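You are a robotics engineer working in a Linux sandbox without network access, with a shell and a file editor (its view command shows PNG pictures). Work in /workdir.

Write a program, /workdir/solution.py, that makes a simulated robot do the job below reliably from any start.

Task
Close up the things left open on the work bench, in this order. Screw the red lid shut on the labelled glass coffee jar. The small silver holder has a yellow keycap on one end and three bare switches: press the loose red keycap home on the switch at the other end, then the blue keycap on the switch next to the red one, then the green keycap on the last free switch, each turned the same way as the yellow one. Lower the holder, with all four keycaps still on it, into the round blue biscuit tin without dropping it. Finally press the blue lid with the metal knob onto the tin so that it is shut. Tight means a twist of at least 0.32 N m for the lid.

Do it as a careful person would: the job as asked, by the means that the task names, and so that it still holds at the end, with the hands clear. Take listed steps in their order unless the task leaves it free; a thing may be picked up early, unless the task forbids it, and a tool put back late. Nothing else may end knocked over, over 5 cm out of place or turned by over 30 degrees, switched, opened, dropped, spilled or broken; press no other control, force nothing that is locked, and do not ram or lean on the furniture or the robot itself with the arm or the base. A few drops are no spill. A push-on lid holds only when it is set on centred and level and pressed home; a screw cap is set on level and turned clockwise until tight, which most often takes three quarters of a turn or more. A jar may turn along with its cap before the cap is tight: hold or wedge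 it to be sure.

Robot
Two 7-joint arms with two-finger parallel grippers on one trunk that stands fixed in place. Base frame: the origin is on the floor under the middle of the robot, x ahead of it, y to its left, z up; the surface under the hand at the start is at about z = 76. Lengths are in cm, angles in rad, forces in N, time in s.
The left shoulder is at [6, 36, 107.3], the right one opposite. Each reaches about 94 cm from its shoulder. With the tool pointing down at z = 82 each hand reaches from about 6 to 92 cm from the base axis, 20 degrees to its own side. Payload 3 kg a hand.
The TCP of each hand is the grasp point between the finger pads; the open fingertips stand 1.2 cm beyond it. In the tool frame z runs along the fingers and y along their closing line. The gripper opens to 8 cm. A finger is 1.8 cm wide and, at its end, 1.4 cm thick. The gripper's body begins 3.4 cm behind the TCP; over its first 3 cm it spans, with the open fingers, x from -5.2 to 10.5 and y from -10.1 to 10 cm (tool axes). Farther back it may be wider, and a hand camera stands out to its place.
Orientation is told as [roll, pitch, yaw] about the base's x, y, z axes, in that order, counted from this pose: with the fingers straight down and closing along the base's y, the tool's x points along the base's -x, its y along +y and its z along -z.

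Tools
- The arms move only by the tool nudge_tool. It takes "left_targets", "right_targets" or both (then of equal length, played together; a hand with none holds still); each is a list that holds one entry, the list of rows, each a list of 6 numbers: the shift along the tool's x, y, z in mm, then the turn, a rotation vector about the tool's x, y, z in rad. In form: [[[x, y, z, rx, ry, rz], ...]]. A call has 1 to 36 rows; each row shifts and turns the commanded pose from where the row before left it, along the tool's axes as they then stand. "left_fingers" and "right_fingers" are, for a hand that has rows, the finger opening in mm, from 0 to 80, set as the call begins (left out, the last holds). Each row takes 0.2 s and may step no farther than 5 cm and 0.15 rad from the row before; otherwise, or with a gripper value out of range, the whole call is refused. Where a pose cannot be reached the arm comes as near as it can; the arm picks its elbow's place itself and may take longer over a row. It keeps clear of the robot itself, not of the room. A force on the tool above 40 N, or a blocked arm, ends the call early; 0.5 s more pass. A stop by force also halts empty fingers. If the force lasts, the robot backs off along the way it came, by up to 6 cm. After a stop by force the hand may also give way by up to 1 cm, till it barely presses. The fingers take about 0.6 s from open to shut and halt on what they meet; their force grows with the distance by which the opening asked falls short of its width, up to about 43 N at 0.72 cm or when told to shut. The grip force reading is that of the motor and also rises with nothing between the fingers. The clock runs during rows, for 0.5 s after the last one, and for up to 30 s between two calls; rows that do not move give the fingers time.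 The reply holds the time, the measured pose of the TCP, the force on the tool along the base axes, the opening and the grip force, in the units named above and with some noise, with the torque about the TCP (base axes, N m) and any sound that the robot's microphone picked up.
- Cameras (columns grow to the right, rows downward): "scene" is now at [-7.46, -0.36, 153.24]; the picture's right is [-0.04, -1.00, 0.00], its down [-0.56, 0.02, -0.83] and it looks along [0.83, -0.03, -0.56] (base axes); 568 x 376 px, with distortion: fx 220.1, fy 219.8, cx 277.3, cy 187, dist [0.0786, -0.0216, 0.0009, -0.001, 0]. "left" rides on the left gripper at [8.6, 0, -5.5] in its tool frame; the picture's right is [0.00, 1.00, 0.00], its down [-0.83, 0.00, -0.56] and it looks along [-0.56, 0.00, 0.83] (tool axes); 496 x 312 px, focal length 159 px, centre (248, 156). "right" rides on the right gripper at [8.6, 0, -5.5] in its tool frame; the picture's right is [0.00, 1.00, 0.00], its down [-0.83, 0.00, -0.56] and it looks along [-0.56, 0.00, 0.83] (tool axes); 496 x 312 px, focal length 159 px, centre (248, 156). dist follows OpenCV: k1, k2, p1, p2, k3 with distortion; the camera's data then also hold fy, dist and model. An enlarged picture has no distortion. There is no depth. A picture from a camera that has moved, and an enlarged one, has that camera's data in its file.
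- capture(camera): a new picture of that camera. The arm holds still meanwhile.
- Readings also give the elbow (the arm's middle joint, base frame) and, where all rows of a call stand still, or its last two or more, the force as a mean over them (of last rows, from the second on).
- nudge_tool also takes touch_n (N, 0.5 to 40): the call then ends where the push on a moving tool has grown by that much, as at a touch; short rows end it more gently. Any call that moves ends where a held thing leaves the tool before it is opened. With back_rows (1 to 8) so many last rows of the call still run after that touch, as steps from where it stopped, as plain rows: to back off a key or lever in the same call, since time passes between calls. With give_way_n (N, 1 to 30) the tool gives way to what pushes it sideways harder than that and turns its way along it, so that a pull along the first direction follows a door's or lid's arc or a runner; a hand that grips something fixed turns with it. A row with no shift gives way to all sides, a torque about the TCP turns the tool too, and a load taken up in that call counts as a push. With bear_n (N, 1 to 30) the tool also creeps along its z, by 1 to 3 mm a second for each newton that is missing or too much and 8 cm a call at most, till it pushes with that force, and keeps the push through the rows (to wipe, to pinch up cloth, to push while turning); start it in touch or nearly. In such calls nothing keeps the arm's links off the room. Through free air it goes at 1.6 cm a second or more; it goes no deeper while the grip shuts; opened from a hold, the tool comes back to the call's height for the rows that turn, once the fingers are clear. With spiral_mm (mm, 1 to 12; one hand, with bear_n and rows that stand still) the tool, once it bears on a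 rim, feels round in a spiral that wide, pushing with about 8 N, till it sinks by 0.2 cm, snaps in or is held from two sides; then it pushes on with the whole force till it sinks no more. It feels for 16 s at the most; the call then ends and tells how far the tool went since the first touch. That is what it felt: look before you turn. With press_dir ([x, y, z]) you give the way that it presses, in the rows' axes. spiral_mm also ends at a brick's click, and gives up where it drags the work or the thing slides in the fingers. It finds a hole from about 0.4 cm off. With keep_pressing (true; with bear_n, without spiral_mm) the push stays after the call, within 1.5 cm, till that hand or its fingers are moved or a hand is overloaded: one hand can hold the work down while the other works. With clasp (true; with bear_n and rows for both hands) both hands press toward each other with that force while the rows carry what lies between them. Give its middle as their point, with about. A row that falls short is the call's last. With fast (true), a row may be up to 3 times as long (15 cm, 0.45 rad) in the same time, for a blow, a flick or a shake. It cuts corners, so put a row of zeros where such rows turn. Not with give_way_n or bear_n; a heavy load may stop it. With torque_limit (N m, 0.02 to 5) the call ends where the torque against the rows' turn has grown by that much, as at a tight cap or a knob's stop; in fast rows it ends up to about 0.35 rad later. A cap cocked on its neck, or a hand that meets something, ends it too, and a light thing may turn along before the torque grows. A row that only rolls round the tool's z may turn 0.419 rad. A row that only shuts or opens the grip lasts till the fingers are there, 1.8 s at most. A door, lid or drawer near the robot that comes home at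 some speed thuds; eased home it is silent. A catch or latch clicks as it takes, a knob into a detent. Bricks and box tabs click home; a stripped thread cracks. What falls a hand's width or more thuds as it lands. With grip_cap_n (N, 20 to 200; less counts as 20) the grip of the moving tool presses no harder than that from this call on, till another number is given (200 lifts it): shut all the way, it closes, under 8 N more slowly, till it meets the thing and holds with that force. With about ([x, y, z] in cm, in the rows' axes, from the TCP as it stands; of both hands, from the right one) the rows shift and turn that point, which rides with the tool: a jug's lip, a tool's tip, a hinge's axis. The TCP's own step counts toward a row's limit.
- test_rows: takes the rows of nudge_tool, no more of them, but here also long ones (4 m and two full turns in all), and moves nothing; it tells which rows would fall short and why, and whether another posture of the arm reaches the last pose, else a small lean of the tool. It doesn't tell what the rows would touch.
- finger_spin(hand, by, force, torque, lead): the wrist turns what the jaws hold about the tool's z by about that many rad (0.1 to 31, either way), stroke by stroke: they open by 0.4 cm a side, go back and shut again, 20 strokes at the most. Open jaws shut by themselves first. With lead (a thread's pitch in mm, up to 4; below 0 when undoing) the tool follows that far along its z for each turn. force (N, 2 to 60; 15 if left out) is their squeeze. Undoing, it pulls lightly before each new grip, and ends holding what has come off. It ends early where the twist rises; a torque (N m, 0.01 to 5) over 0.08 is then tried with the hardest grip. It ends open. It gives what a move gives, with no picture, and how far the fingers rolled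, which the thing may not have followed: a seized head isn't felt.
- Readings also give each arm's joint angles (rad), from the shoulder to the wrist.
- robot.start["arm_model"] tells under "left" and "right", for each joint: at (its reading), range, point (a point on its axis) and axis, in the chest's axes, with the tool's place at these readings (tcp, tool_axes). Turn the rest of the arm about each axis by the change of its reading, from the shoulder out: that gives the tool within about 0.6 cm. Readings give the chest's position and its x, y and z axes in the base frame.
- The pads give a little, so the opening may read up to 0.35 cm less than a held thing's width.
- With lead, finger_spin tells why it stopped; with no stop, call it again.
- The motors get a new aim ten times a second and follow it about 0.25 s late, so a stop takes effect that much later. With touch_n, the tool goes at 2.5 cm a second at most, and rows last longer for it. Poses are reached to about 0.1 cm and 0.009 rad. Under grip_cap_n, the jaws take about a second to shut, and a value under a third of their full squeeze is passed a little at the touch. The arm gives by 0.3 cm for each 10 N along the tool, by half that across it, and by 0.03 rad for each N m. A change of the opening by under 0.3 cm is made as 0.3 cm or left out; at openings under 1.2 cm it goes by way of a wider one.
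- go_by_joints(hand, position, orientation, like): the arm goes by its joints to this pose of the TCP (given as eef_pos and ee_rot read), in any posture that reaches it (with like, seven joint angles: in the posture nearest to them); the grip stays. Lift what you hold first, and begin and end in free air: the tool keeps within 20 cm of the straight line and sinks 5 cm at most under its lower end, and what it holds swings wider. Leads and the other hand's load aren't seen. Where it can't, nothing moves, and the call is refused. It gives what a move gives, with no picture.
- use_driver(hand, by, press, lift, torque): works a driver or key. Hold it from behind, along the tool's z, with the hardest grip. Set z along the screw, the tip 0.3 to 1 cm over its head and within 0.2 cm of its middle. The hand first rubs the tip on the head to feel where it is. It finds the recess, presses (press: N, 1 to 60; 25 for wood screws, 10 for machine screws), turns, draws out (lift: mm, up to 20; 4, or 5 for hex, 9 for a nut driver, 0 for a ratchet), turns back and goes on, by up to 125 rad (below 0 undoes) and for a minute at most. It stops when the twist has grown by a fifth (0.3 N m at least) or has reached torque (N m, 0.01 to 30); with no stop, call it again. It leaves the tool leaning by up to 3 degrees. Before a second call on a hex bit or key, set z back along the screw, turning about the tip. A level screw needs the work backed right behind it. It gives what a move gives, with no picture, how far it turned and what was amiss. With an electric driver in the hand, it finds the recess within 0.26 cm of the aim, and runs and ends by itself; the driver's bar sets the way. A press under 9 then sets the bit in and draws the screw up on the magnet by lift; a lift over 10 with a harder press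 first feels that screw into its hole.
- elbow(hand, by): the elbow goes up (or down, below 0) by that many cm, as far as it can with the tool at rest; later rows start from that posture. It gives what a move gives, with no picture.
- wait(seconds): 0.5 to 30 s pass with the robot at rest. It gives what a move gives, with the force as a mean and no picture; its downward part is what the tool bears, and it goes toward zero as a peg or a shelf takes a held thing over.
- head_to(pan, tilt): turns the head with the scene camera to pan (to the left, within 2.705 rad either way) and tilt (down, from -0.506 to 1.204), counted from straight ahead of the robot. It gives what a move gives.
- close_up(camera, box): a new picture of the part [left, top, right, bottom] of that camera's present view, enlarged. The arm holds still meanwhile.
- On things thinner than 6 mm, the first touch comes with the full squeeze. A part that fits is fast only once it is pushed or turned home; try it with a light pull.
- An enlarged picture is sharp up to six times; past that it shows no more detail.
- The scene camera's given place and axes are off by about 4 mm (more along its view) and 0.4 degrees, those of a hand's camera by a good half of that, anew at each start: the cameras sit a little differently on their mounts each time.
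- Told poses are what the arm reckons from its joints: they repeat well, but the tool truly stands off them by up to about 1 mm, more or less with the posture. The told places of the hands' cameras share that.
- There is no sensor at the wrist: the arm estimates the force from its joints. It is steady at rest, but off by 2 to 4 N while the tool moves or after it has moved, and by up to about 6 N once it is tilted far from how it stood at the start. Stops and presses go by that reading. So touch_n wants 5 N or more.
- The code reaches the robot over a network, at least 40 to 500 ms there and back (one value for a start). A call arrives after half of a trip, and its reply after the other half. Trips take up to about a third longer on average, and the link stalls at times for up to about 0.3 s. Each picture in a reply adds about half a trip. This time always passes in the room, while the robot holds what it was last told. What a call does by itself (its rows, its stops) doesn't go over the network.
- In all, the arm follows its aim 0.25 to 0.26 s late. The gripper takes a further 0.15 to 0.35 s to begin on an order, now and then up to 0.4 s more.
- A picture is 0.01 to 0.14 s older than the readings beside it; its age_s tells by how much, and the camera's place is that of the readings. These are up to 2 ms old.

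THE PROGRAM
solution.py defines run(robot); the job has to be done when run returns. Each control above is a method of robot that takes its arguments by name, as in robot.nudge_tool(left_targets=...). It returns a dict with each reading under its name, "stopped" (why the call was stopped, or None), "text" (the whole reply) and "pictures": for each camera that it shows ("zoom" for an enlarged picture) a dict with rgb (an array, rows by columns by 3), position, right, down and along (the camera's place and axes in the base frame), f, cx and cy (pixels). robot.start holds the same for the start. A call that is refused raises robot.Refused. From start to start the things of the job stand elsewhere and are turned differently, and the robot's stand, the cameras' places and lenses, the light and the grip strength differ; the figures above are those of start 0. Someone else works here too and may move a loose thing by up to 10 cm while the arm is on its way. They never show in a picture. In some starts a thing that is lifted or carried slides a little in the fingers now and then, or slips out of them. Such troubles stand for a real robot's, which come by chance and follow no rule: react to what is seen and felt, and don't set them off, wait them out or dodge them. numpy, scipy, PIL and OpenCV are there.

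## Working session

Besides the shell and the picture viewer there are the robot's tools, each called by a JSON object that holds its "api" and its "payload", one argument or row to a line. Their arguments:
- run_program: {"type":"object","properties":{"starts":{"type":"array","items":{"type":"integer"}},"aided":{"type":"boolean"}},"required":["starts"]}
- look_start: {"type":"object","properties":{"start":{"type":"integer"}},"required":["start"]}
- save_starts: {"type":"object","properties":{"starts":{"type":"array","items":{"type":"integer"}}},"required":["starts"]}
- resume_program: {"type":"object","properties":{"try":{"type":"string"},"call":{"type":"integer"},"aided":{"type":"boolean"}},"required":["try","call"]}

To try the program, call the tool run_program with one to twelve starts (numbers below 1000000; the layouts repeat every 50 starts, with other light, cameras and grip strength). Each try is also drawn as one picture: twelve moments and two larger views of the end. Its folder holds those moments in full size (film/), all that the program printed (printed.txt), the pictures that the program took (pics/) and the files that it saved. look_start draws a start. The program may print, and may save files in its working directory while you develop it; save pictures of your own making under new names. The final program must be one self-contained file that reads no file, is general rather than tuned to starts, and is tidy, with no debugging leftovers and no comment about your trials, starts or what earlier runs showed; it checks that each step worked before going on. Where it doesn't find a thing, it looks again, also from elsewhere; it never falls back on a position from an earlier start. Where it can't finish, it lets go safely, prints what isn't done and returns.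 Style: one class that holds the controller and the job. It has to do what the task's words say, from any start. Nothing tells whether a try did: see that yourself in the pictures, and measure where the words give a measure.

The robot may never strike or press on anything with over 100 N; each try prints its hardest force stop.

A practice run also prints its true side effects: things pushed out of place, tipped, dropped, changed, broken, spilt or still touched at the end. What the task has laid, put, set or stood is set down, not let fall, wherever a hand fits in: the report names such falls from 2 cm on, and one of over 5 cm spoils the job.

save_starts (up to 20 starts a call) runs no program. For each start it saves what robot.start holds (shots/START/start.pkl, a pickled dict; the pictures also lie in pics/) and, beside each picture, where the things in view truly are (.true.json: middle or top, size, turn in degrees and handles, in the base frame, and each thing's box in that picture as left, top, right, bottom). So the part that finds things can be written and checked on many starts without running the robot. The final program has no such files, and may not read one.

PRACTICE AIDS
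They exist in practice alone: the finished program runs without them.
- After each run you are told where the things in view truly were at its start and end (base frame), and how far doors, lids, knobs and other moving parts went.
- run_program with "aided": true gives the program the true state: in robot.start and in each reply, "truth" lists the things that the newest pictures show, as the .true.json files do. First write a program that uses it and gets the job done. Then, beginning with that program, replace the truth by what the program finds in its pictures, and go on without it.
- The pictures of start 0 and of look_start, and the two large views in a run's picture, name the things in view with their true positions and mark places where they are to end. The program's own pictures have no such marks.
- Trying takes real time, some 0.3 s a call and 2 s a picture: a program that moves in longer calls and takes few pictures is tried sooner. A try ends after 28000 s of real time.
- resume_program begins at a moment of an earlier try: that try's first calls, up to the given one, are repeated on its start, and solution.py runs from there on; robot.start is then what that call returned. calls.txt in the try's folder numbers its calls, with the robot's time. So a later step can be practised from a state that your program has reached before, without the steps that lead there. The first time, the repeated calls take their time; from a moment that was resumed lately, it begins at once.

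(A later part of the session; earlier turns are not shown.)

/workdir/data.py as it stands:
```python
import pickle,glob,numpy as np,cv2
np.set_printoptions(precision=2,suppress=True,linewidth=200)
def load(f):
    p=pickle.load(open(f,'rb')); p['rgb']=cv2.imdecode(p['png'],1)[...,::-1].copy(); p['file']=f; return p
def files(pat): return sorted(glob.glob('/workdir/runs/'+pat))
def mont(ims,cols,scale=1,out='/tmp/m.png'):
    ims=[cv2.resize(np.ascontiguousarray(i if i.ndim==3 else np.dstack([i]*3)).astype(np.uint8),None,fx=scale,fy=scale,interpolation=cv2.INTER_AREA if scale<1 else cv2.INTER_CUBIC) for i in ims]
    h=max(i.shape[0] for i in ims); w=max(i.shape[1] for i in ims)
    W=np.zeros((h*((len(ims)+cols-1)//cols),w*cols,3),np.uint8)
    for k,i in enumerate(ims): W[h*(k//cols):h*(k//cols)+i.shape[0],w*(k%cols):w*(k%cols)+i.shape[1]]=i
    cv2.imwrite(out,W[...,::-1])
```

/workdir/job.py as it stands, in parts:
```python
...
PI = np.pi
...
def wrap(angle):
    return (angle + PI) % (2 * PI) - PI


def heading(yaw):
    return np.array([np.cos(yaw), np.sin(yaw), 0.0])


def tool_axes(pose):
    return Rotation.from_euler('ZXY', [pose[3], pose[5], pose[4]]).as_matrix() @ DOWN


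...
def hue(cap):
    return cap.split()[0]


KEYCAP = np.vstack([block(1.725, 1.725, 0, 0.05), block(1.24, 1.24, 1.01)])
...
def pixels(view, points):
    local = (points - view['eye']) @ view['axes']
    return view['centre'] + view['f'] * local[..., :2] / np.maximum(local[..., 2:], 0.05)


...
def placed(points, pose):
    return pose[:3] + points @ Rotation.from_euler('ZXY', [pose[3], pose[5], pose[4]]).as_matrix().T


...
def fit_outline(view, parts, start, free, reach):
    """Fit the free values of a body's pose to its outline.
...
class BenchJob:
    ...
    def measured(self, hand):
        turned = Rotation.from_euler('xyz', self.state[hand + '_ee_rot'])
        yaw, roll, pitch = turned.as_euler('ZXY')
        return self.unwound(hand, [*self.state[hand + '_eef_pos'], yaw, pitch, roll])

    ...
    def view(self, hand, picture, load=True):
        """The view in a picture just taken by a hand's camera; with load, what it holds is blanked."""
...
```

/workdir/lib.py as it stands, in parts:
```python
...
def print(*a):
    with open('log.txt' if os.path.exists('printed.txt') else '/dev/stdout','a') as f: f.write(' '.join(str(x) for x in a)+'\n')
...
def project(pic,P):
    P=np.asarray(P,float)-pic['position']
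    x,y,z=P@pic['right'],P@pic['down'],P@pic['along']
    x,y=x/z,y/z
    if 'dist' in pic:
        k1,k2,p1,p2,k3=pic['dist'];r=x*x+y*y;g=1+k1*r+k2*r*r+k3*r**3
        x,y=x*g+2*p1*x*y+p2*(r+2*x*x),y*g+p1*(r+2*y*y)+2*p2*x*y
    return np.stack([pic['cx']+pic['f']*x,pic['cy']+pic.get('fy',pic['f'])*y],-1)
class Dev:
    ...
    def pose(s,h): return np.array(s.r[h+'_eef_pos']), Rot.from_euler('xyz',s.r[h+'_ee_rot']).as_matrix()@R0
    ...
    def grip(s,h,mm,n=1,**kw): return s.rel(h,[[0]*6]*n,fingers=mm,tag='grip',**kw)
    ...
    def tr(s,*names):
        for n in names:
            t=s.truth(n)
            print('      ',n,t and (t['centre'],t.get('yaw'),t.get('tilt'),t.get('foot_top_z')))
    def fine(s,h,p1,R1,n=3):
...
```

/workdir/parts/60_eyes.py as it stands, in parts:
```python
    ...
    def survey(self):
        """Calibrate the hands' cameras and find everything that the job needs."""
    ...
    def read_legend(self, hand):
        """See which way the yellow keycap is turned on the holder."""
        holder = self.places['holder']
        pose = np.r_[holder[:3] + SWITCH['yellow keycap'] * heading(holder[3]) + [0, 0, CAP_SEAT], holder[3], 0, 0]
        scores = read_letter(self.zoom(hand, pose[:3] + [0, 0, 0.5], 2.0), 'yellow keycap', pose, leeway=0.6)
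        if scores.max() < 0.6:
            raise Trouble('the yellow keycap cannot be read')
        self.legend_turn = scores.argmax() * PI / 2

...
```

```bash
cd /workdir && awk '/done: screwing/{f=1} f' runs/034_start5/log.txt | sed 's/  */ /g' | cut -c1-190 | sed -n '28,75p'; python3 - <<'E'
from data import *
F=files('034_start5/p*heldredkeycap.pkl')+files('034_start0/p*heldgreenkeycap.pkl')[:3]
mont([load(f)['rgb'] for f in F],3,.9)
E
```

```text
111 246.0 l lower<take<fetch [64.18 19.99 77.55 0.02 -0. 0. ] F [-0.5, -0.8, 0.8] Tz -0.09 g 2.84 0.1 
112 246.8 l settle<take<fetch [64.21 19.97 77.56 0.01 -0. 0. ] F [-0.8, -0.5, 0.7] Tz -0.21 g 2.84 0.1 
113 247.7 l settle<take<fetch [64.15 19.96 77.56 0.01 -0. 0. ] F [-1.0, -0.6, 1.2] Tz -0.07 g 2.84 0.1 
114 249.2 l set_fingers<pinch_keycap<take [64.14 19.95 77.59 0.01 -0. 0. ] F [-1.0, -0.2, 0.9] Tz -0.06 g 1.94 0.0 
115 251.2 l pinch_keycap<take<fetch [64.13 19.94 77.24 0.01 -0. 0. ] F [-3.5, 0.7, 8.0] Tz 0.0 g 1.94 0.0 
116 252.3 l pinch_keycap<take<fetch [64.13 19.94 77.24 0.01 -0. 0. ] F [-1.6, 0.2, 4.3] Tz 0.0 g 1.94 0.1 
117 253.8 l set_fingers<pinch_keycap<take [64.12 19.93 77.24 0.01 -0. 0. ] F [-0.7, -0.3, 1.4] Tz -0.01 g 1.66 7.3 
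118 255.4 l pinch_keycap<take<fetch [64.14 19.93 77.74 0.01 -0. 0. ] F [-0.7, -0.3, 0.9] Tz -0.24 g 1.66 7.3 
119 close_up left heldred keycap
 INHAND red keycap q 1.00 [-0.13 0.02 0.08] roll 0.048 ('true', array([ 0. , -0.06, 0.64]), 4)
120 257.3 l lower<put_back<fetch [64.15 19.91 77.26 0.01 -0. 0. ] F [-1.0, -0.3, 4.1] Tz -0.11 g 1.66 7.0 ([64.0, 19.9, 76.6], 4) 
121 258.8 l set_fingers<let_go<put_back [64.18 19.91 77.26 0.01 -0. 0. ] F [-2.0, 0.0, 5.9] Tz -0.17 g 2.77 0.1 
122 260.4 l let_go<put_back<fetch [64.09 19.95 81.11 0.01 -0. 0. ] F [-2.3, -0.4, 0.0] Tz 0.01 g 2.77 0.0 
123 close_up left red keycap
 locate Q 0.89 [64.15 19.87 76. 0.02 0. 0. ]
 read_letter [0.96 0.46 0.4 0.42]
 ERR left red keycap [ 0.15 -0.03] yaw 0.002 tilt 0
124 262.4 l travel<fetch<fit_keycap [64.18 19.85 81.7 0.02 -0. -0. ] F [-1.2, -0.5, 0.4] Tz -0.11 g 2.77 0.0 
125 close_up left red keycap
 locate Q 0.92 [64.15 19.88 76. 0.02 0. 0. ]
 read_letter [0.97 0.46 0.39 0.43]
 ERR left red keycap [ 0.15 -0.02] yaw 0.005 tilt 0
126 263.6 l take<fetch<fit_keycap [64.18 19.86 81.7 0.02 -0. -0. ] F [-1.1, -0.5, 0.5] Tz -0.09 g 2.77 0.1 
127 266.2 l lower<take<fetch [64.22 19.84 77.52 0.02 -0. -0. ] F [-1.8, -0.6, 1.3] Tz 0.01 g 2.77 0.0 
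128 267.1 l settle<take<fetch [64.1 19.94 77.53 0.02 -0. -0. ] F [-2.0, -0.5, 1.4] Tz 0.1 g 2.77 0.1 
129 268.0 l settle<take<fetch [64.15 19.89 77.51 0.02 -0. -0. ] F [-2.1, -0.2, 1.2] Tz -0.06 g 2.77 0.0 
130 269.2 l set_fingers<pinch_keycap<take [64.16 19.88 77.56 0.02 0.01 -0. ] F [-2.1, -0.5, 1.1] Tz 0.01 g 1.94 0.1 
131 271.3 l pinch_keycap<take<fetch [64.17 19.88 77.26 0.02 0. -0. ] F [-4.8, 0.6, 8.1] Tz -0.18 g 1.94 0.1 
132 272.6 l pinch_keycap<take<fetch [64.17 19.89 77.27 0.02 0.01 -0. ] F [-1.7, -0.3, 1.7] Tz -0.19 g 1.94 0.4 
133 274.1 l set_fingers<pinch_keycap<take [64.17 19.89 77.27 0.02 0.01 -0. ] F [-1.6, -0.5, 1.6] Tz -0.13 g 1.66 7.4 
134 275.7 l pinch_keycap<take<fetch [64.17 19.91 77.75 0.02 0.01 -0. ] F [-1.6, 0.3, 0.6] Tz -0.16 g 1.66 6.6 
135 close_up left heldred keycap
 INHAND red keycap q 1.00 [-0.03 0.01 0.05] roll 0.112 ('true', array([ 0.02, -0.03, 0.65]), 7)
136 283.9 l travel<hover_over_switch<fit_keycap [67.82 9.64 80.75 -3.17 -0. -0. ] F [-1.5, -0.1, 1.6] Tz 0.0 g 1.66 6.8 ([67.9, 9.7, 80.0], 10) 
137 285.1 l travel<hover_over_switch<fit_keycap [67.94 9.33 80.81 -3.27 -0. -0. ] F [-0.9, 0.2, 0.7] Tz -0.08 g 1.66 7.5 ([68.1, 9.4, 80.1], 10) 
138 close_up left holder
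 locate Q 0.66 [63.98 9.82 76. 3.03 0. 0. ]
 ERR left holder [ 0.08 -0.08] yaw 0.008 tilt 0
139 close_up left heldred keycap
 INHAND red keycap q 0.97 [0.03 0.11 0.17] roll 0.173 ('true', array([ 0.17, -0.03, 0.71]), 10)
140 287.2 l fit_keycap<_run_code<_run_module_as_main [67.87 9.31 79.93 -3.26 -0. 0. ] F [-0.7, -0.4, -0.1] Tz 0.05 g 1.66 6.8 ([68.0, 9.4, 79.2], 10) 
141 288.1 l settle<fit_keycap<_run_code [67.88 9.33 79.95 -3.26 -0. -0. ] F [-0.6, -0.4, 0.1] Tz 0.05 g 1.66 6.8 ([68.0, 9.4, 79.2], 10) 
142 290.3 l fit_keycap<_run_code<_run_module_as_main [67.91 9.36 79.26 -3.26 0. -0. ] F [-2.0, 0.1, 6.3] Tz -0.16 g 1.66 6.5 ([68.0, 9.4, 78.5], 9) 
143 292.8 l set_fingers<fit_keycap<_run_code [67.94 9.35 79.36 -3.26 -0. -0. ] F [-1.0, -0.2, 0.0] Tz -0.18 g 2.66 0.0 
144 293.9 l press_keycap<fit_keycap<_run_code [67.83 9.41 80.95 -3.26 -0. -0. ] F [-1.5, -0.7, 0.0] Tz 0.01 g 2.66 0.0 
145 295.8 l press_keycap<fit_keycap<_run_code [67.86 9.36 80.98 -3.26 -0. -0. ] F [-1.4, -1.1, 0.0] Tz 0.0 g 0.0 24.3 
146 297.8 l press_keycap<fit_keycap<_run_code [67.88 9.37 80.13 -3.26 -0. -0. ] F [-2.1, -0.2, 3.3] Tz -0.1 g 0.0 24.1 
147 299.9 l press<press_keycap<fit_keycap [67.9 9.33 80.1 -3.26 0. -0. ] F [-1.3, -0.1, 8.6] Tz -0.15 g 0.0 24.2 
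```

View /tmp/m.png

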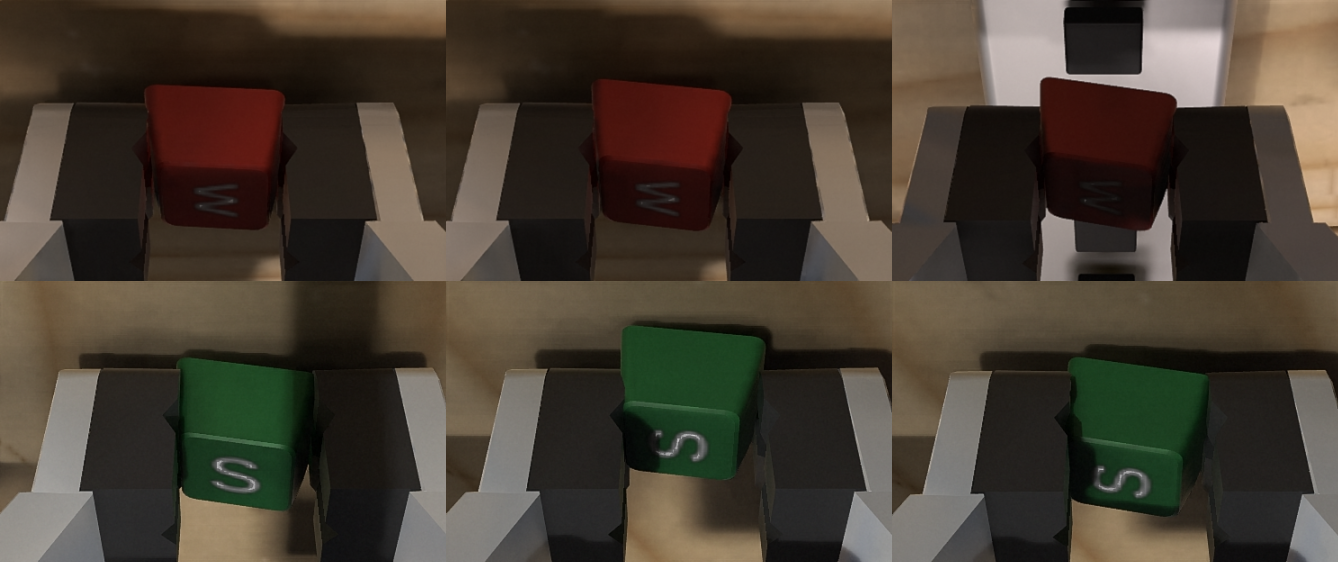

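```bash
cd /workdir && awk '/^147 /{f=1} f' runs/034_start5/log.txt | sed 's/  */ /g' | cut -c1-190 | head -8; python3 - <<'E'
from data import *
import re
for f in files('034_start5/p1[56]*survey.pkl')[:3]:
    t=load(f)['truth']; print({k:(t[k]['centre'],t[k]['tilt'],t[k]['yaw'],t[k]['foot_top_z']) for k in('red keycap','holder','yellow keycap') if k in t})
for f in files('03[34]*/log.txt'):
    L=open(f).read().split('\n')
    for i,l in enumerate(L):
        if 'set_fingers<fit_keycap' in l:
            g=lambda l:re.sub(' +',' ',l)
            a=g(L[i-1]); z=lambda l:re.findall(r'-?\d+\.\d*',l[l.index('['):])
            pr=[(z(m)[2],z(m)[8],'snap' if 'snap' in m else '') for m in L[i+3:i+8] if ' press' in m]
            print(f[-16:-8],z(a)[2],z(a)[6:9],a[a.index('(['):] if '([' in a else '',pr)
p=[load(f) for f in files('034_start5/p1[56]*left_w_survey.pkl')]
from lib import project
ims=[]
for q in p[2:6]:
    u=project(q,np.array([[66,9.6,78.]]))[0].astype(int); ims.append(cv2.resize(q['rgb'][max(0,u[1]-40):u[1]+40,max(0,u[0]-50):u[0]+50],None,fx=3.3,fy=3.3,interpolation=cv2.INTER_CUBIC))
mont(ims,4)
E
```

```text
147 299.9 l press<press_keycap<fit_keycap [67.9 9.33 80.1 -3.26 0. -0. ] F [-1.3, -0.1, 8.6] Tz -0.15 g 0.0 24.2 
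148 301.6 l press<press_keycap<fit_keycap [67.94 9.32 80.08 -3.26 0. 0. ] F [-1.9, -0.4, 14.1] Tz -0.15 g 0.0 24.5 
149 303.2 l press<press_keycap<fit_keycap [68.06 9.22 80.05 -3.26 0. 0. ] F [-2.3, 0.0, 19.6] Tz -0.15 g 0.0 25.1 
150 305.1 l press<press_keycap<fit_keycap [67.85 9.37 80.12 -3.26 0. -0. ] F [-0.4, -1.1, 3.1] Tz -0.08 g 0.0 25.3 
151 306.4 l press_keycap<fit_keycap<_run_code [67.88 9.37 82.66 -3.26 -0. -0. ] F [-1.5, -0.2, -1.1] Tz -0.23 g 0.0 24.6 
TROUBLE the red keycap does not snap on
PRINT trouble: the red keycap does not snap on
152 308.1 l set_fingers<recover<_run_code [67.88 9.37 82.7 -3.26 -0. -0. ] F [-1.6, -0.2, -1.0] Tz -0.18 g 1.19 0.0 
{'holder': ([63.9, 9.9, 77.0], 0, 173.0, [76.0, 77.9]), 'yellow keycap': ([60.0, 10.4, 78.5], 0, 173.0, [78.0, 78.9])}
{'red keycap': ([68.0, 9.4, 78.4], 0, 174.0, [77.9, 78.9]), 'holder': ([63.9, 9.9, 77.0], 0, 173.0, [76.0, 77.9]), 'yellow keycap': ([60.0, 10.4, 78.5], 0, 173.0, [78.0, 78.9])}
{'red keycap': ([68.0, 9.4, 78.4], 0, 174.0, [77.9, 78.9]), 'holder': ([63.9, 9.9, 77.0], 0, 173.0, [76.0, 77.9]), 'yellow keycap': ([60.0, 10.4, 78.5], 0, 173.0, [78.0, 78.9])}
3_start3 79.2 ['-1.8', '-0.3', '4.4'] ([72.6, 7.3, 78.6], 10)  [('80.26', '3.8', ''), ('80.24', '8.6', ''), ('80.12', '12.3', 'snap'), ('80.13', '0.4', ''), ('82.7', '-0.2', '')]
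3_start3 79.23 ['-1.8', '1.6', '6.8'] ([70.4, 6.3, 78.6], 6)  [('80.25', '5.5', ''), ('80.23', '9.9', ''), ('80.15', '13.5', 'snap'), ('80.15', '2.0', ''), ('82.62', '0.3', '')]
3_start3 79.19 ['-2.1', '0.4', '5.8'] ([67.8, 5.0, 78.6], 8)  [('80.25', '5.0', ''), ('80.23', '9.8', ''), ('80.13', '12.9', 'snap'), ('80.16', '2.3', ''), ('82.68', '-1.2', '')]
4_start0 79.25 ['-0.4', '0.7', '6.6'] ([67.5, 8.8, 78.5], 7)  [('80.27', '3.6', ''), ('80.25', '8.9', ''), ('80.15', '10.9', 'snap'), ('80.14', '-0.4', ''), ('82.67', '-0.3', '')]
4_start0 79.24 ['1.4', '0.9', '4.4'] ([70.0, 8.4, 78.6], 6)  [('80.25', '4.1', ''), ('80.23', '8.8', ''), ('80.13', '12.1', 'snap'), ('80.17', '-0.2', ''), ('82.68', '-2.0', '')]
4_start0 79.16 ['-0.2', '1.7', '4.7'] ([72.5, 8.1, 78.6], 10)  [('80.25', '2.8', ''), ('80.22', '8.1', ''), ('80.13', '11.3', 'snap'), ('80.13', '0.4', ''), ('82.66', '-0.9', '')]
_start10 79.36 ['-2.7', '0.1', '6.5'] ([70.5, 4.7, 78.5], 8)  [('80.21', '2.8', ''), ('80.19', '6.8', ''), ('80.09', '10.5', 'snap'), ('80.11', '-1.2', ''), ('82.6', '-0.3', '')]
_start10 79.19 ['-0.8', '1.5', '4.1'] ([72.8, 5.7, 78.6], 8)  [('80.24', '2.7', ''), ('80.22', '6.9', ''), ('80.08', '10.4', 'snap'), ('80.12', '1.3', ''), ('82.65', '-0.3', '')]
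_start10 79.18 ['-0.6', '-0.4', '2.8'] ([75.4, 6.6, 78.6], 7)  [('80.21', '3.4', ''), ('80.21', '8.4', ''), ('80.09', '11.4', 'snap'), ('80.09', '1.7', ''), ('82.61', '-0.4', '')]
_start11 79.21 ['-1.2', '-0.1', '3.1'] ([70.1, 2.9, 78.6], 7)  [('80.28', '5.3', ''), ('80.26', '8.8', ''), ('80.13', '12.7', 'snap'), ('80.16', '2.6', ''), ('82.67', '-0.9', '')]
_start11 79.17 ['-0.8', '-0.2', '2.1'] ([72.8, 2.5, 78.6], 10)  [('80.26', '3.2', ''), ('80.24', '7.9', ''), ('80.15', '12.4', 'snap'), ('80.14', '0.4', ''), ('82.65', '-0.2', '')]
_start11 79.25 ['-4.4', '1.3', '5.1'] ([75.4, 1.9, 78.6], 4)  [('80.26', '2.3', ''), ('80.24', '7.3', ''), ('80.13', '10.9', 'snap'), ('80.16', '-0.6', ''), ('82.59', '-1.9', '')]
_start14 79.13 ['-1.5', '-0.5', '3.4'] ([75.2, 9.2, 78.6], 10)  [('80.27', '3.5', ''), ('80.25', '8.0', ''), ('80.16', '11.1', 'snap'), ('80.18', '0.7', ''), ('82.63', '-1.7', '')]
_start14 79.14 ['-2.8', '0.3', '3.7'] ([73.0, 8.0, 78.6], 11)  [('80.29', '1.8', ''), ('80.28', '4.8', ''), ('80.17', '8.8', 'snap'), ('80.19', '-0.7', ''), ('82.68', '-1.3', '')]
_start14 79.14 ['-1.9', '1.3', '2.8'] ([70.6, 6.7, 78.6], 1)  [('80.29', '2.0', ''), ('80.28', '5.6', ''), ('80.17', '9.9', 'snap'), ('80.21', '-0.8', ''), ('82.64', '-1.8', '')]
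_start15 79.2 ['-0.6', '2.8', '4.0'] ([69.0, 3.0, 78.6], 7)  [('80.27', '1.3', ''), ('80.25', '5.4', ''), ('80.14', '9.4', 'snap'), ('80.15', '-1.1', ''), ('82.68', '-1.4', '')]
_start15 79.15 ['-2.3', '-0.5', '6.2'] ([71.6, 2.8, 78.6], 8)  [('80.16', '5.2', ''), ('80.13', '12.2', ''), ('80.05', '15.7', 'snap'), ('80.05', '3.3', ''), ('82.65', '0.7', '')]
_start15 79.23 ['-1.7', '1.6', '4.2'] ([74.1, 2.6, 78.6], 5)  [('80.26', '2.3', ''), ('80.24', '6.8', ''), ('80.15', '10.6', 'snap'), ('80.15', '-1.6', ''), ('82.64', '-1.1', '')]
4_start5 79.26 ['-2.0', '0.1', '6.3'] ([68.0, 9.4, 78.5], 9)  [('80.13', '3.3', ''), ('80.1', '8.6', ''), ('80.08', '14.1', ''), ('80.05', '19.6', ''), ('80.12', '3.1', '')]
```

View /tmp/m.png

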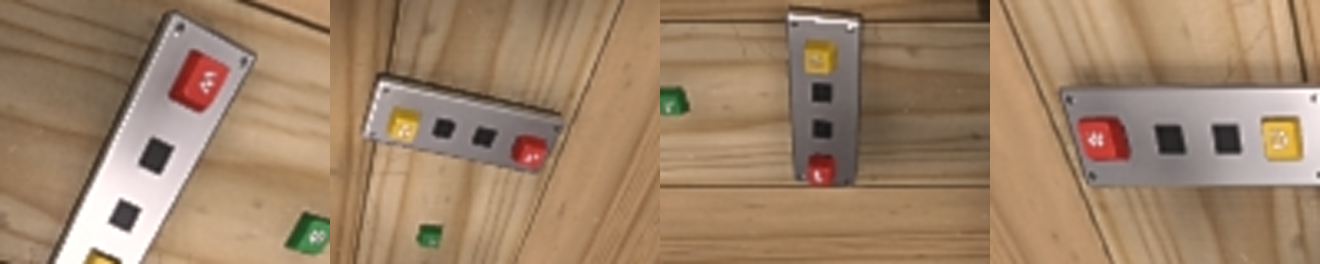

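```bash
cd /workdir && cat > vw.py <<'E'
from data import *
import job
from job import *
class Fake(BenchJob):
    def __init__(s,p):
        h=p['camera']; s.state=p['state']; s.held=p['held']; s.cast={h:p['cal'][0]}; s.mount_error={h:p['cal'][1]}
        s.shoulder={'left':np.array([6,36,107.3]),'right':np.array([6,-36,107.3])}; s.places=p['places']; s.fitted=p['fitted']; s.lid_on=p['lid_on']
def V(pat,load_=True):
    for f in files(pat):
        p=load(f); s=Fake(p); v=s.view(p['camera'],p,load_); v['p']=p; v['s']=s; v['pose']=s.measured(p['camera']); v['id']=f.split('/')[-2]+'/'+f.split('/')[-1][:4]
        yield v
def draw(v,parts,pose,scale=1):
    im=v['p']['rgb'].copy()
    for P,_ in parts: cv2.polylines(im,[cv2.convexHull((pixels(v,placed(P,pose))*8).astype(np.int32))],True,(255,255,255),1,cv2.LINE_AA,3)
    return im
E
cat > ev9.py <<'E'
from vw import *
R=[]
for v in V('03[4-9]*/p*held*keycap.pkl',False):
    p=v['p']; name,grip,place=p['held'][p['camera']]; pose=v['pose']
    if 'sits_firmly' not in p['chain']: continue
    skew=wrap(4*(pose[3]-place[3]))/4
    x0=(tool_axes(pose).T@(place[:3]-pose[:3]))[0]
    meant=np.r_[pose[:3]-[0,0,grip[1]],pose[3],0,0]
    K=KEYCAP.copy(); K[8:]+=.054*heading(PI/2-grip[2])
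    q,a=fit_outline(v,[(K,hue(name))],meant,(0,1,2,5),.3); q,a=fit_outline(v,[(K,hue(name))],a,(0,1,2,5),.15)
    q2,b=fit_outline(v,[(K,hue(name))],np.r_[a[:2],meant[2],a[3:]],(0,1,5),.2)
    o=tool_axes(pose).T@(a-meant)[:3]; o2=tool_axes(pose).T@(b-meant)[:3]
    R.append([skew,x0,o[0]-x0,o[2],a[5],q,o2[0]-x0,q2,o[1]])
R=np.array(R); print((R*100).round().astype(int)); U=R[abs(R[:,0])<.08]; print(U.mean(0),U.std(0))
A=np.c_[np.ones(len(U)),U[:,3],abs(U[:,4])]; c=np.linalg.lstsq(A,U[:,2],rcond=None)[0]; print(c,(A@c-U[:,2]).std())
E
python3 ev9.py
```

```text
[[ 35   2 -26  -2   3  79 -28  79  15]
 [  0  -6   2   3  -2  74   5  72  15]
 [  0  -3   4   0 -12  71   4  71  16]
 [  1   0   6  -8 -10  69  -5  71  17]
 [  0  -5  -3   2  15  94   1  94  -7]
 [ 35  -3  39  10  10  97  52  94 -10]
 [  0   4  -2 -12  18  94 -18  94  -7]
 [  0  -1  -3  17  -9  97  18  93  -1]
 [  0   4  -2   0 -13  90  -1  87  -1]
 [  0  -1  -4  11   9  97  10  97  11]
 [  0  -3  -9   0  13 100  -9 100  -1]
 [-18  -3  17 -11  12  97   4  94   9]
 [ -1  -3  -1 -11 -18  68 -15  71  16]
 [  0   5  -1  -5 -10 100  -8 100  -2]
 [ 18   0   8  -6  -6 100  -1 100  -6]
 [  0  -2  13 -18  17  74 -10  77 -19]
 [  0   0  -3  -7  18  71 -11  74 -16]
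 [  1   1  10 -22 -21 100 -17  75  -2]
 [-35  -3  -2  -9 -13 100 -14 100  -2]
 [  0  -3   0   9  -4 100  11  97   0]
 [  1  -3  -1   1 -13  97  -1  93   6]
 [-35  -3   6   4   0 100  11 100   4]
 [  0   2  -9  -6 -15  93 -17  93   0]
 [  0   2 -13   9 -12 100  -2 100   8]
 [ 18   3  -6  -4   8 100 -11 100   4]
 [  0   2 -13   7   5 100  -3 100  -2]
 [ -1   1  -3   5  11  97   4 100  -2]]
[ 0.   -0.   -0.02 -0.01 -0.02  0.89 -0.03  0.88  0.01] [0.   0.03 0.07 0.1  0.13 0.12 0.1  0.11 0.1 ]
[ 0.03 -0.56 -0.42] 0.04977587382908461
```

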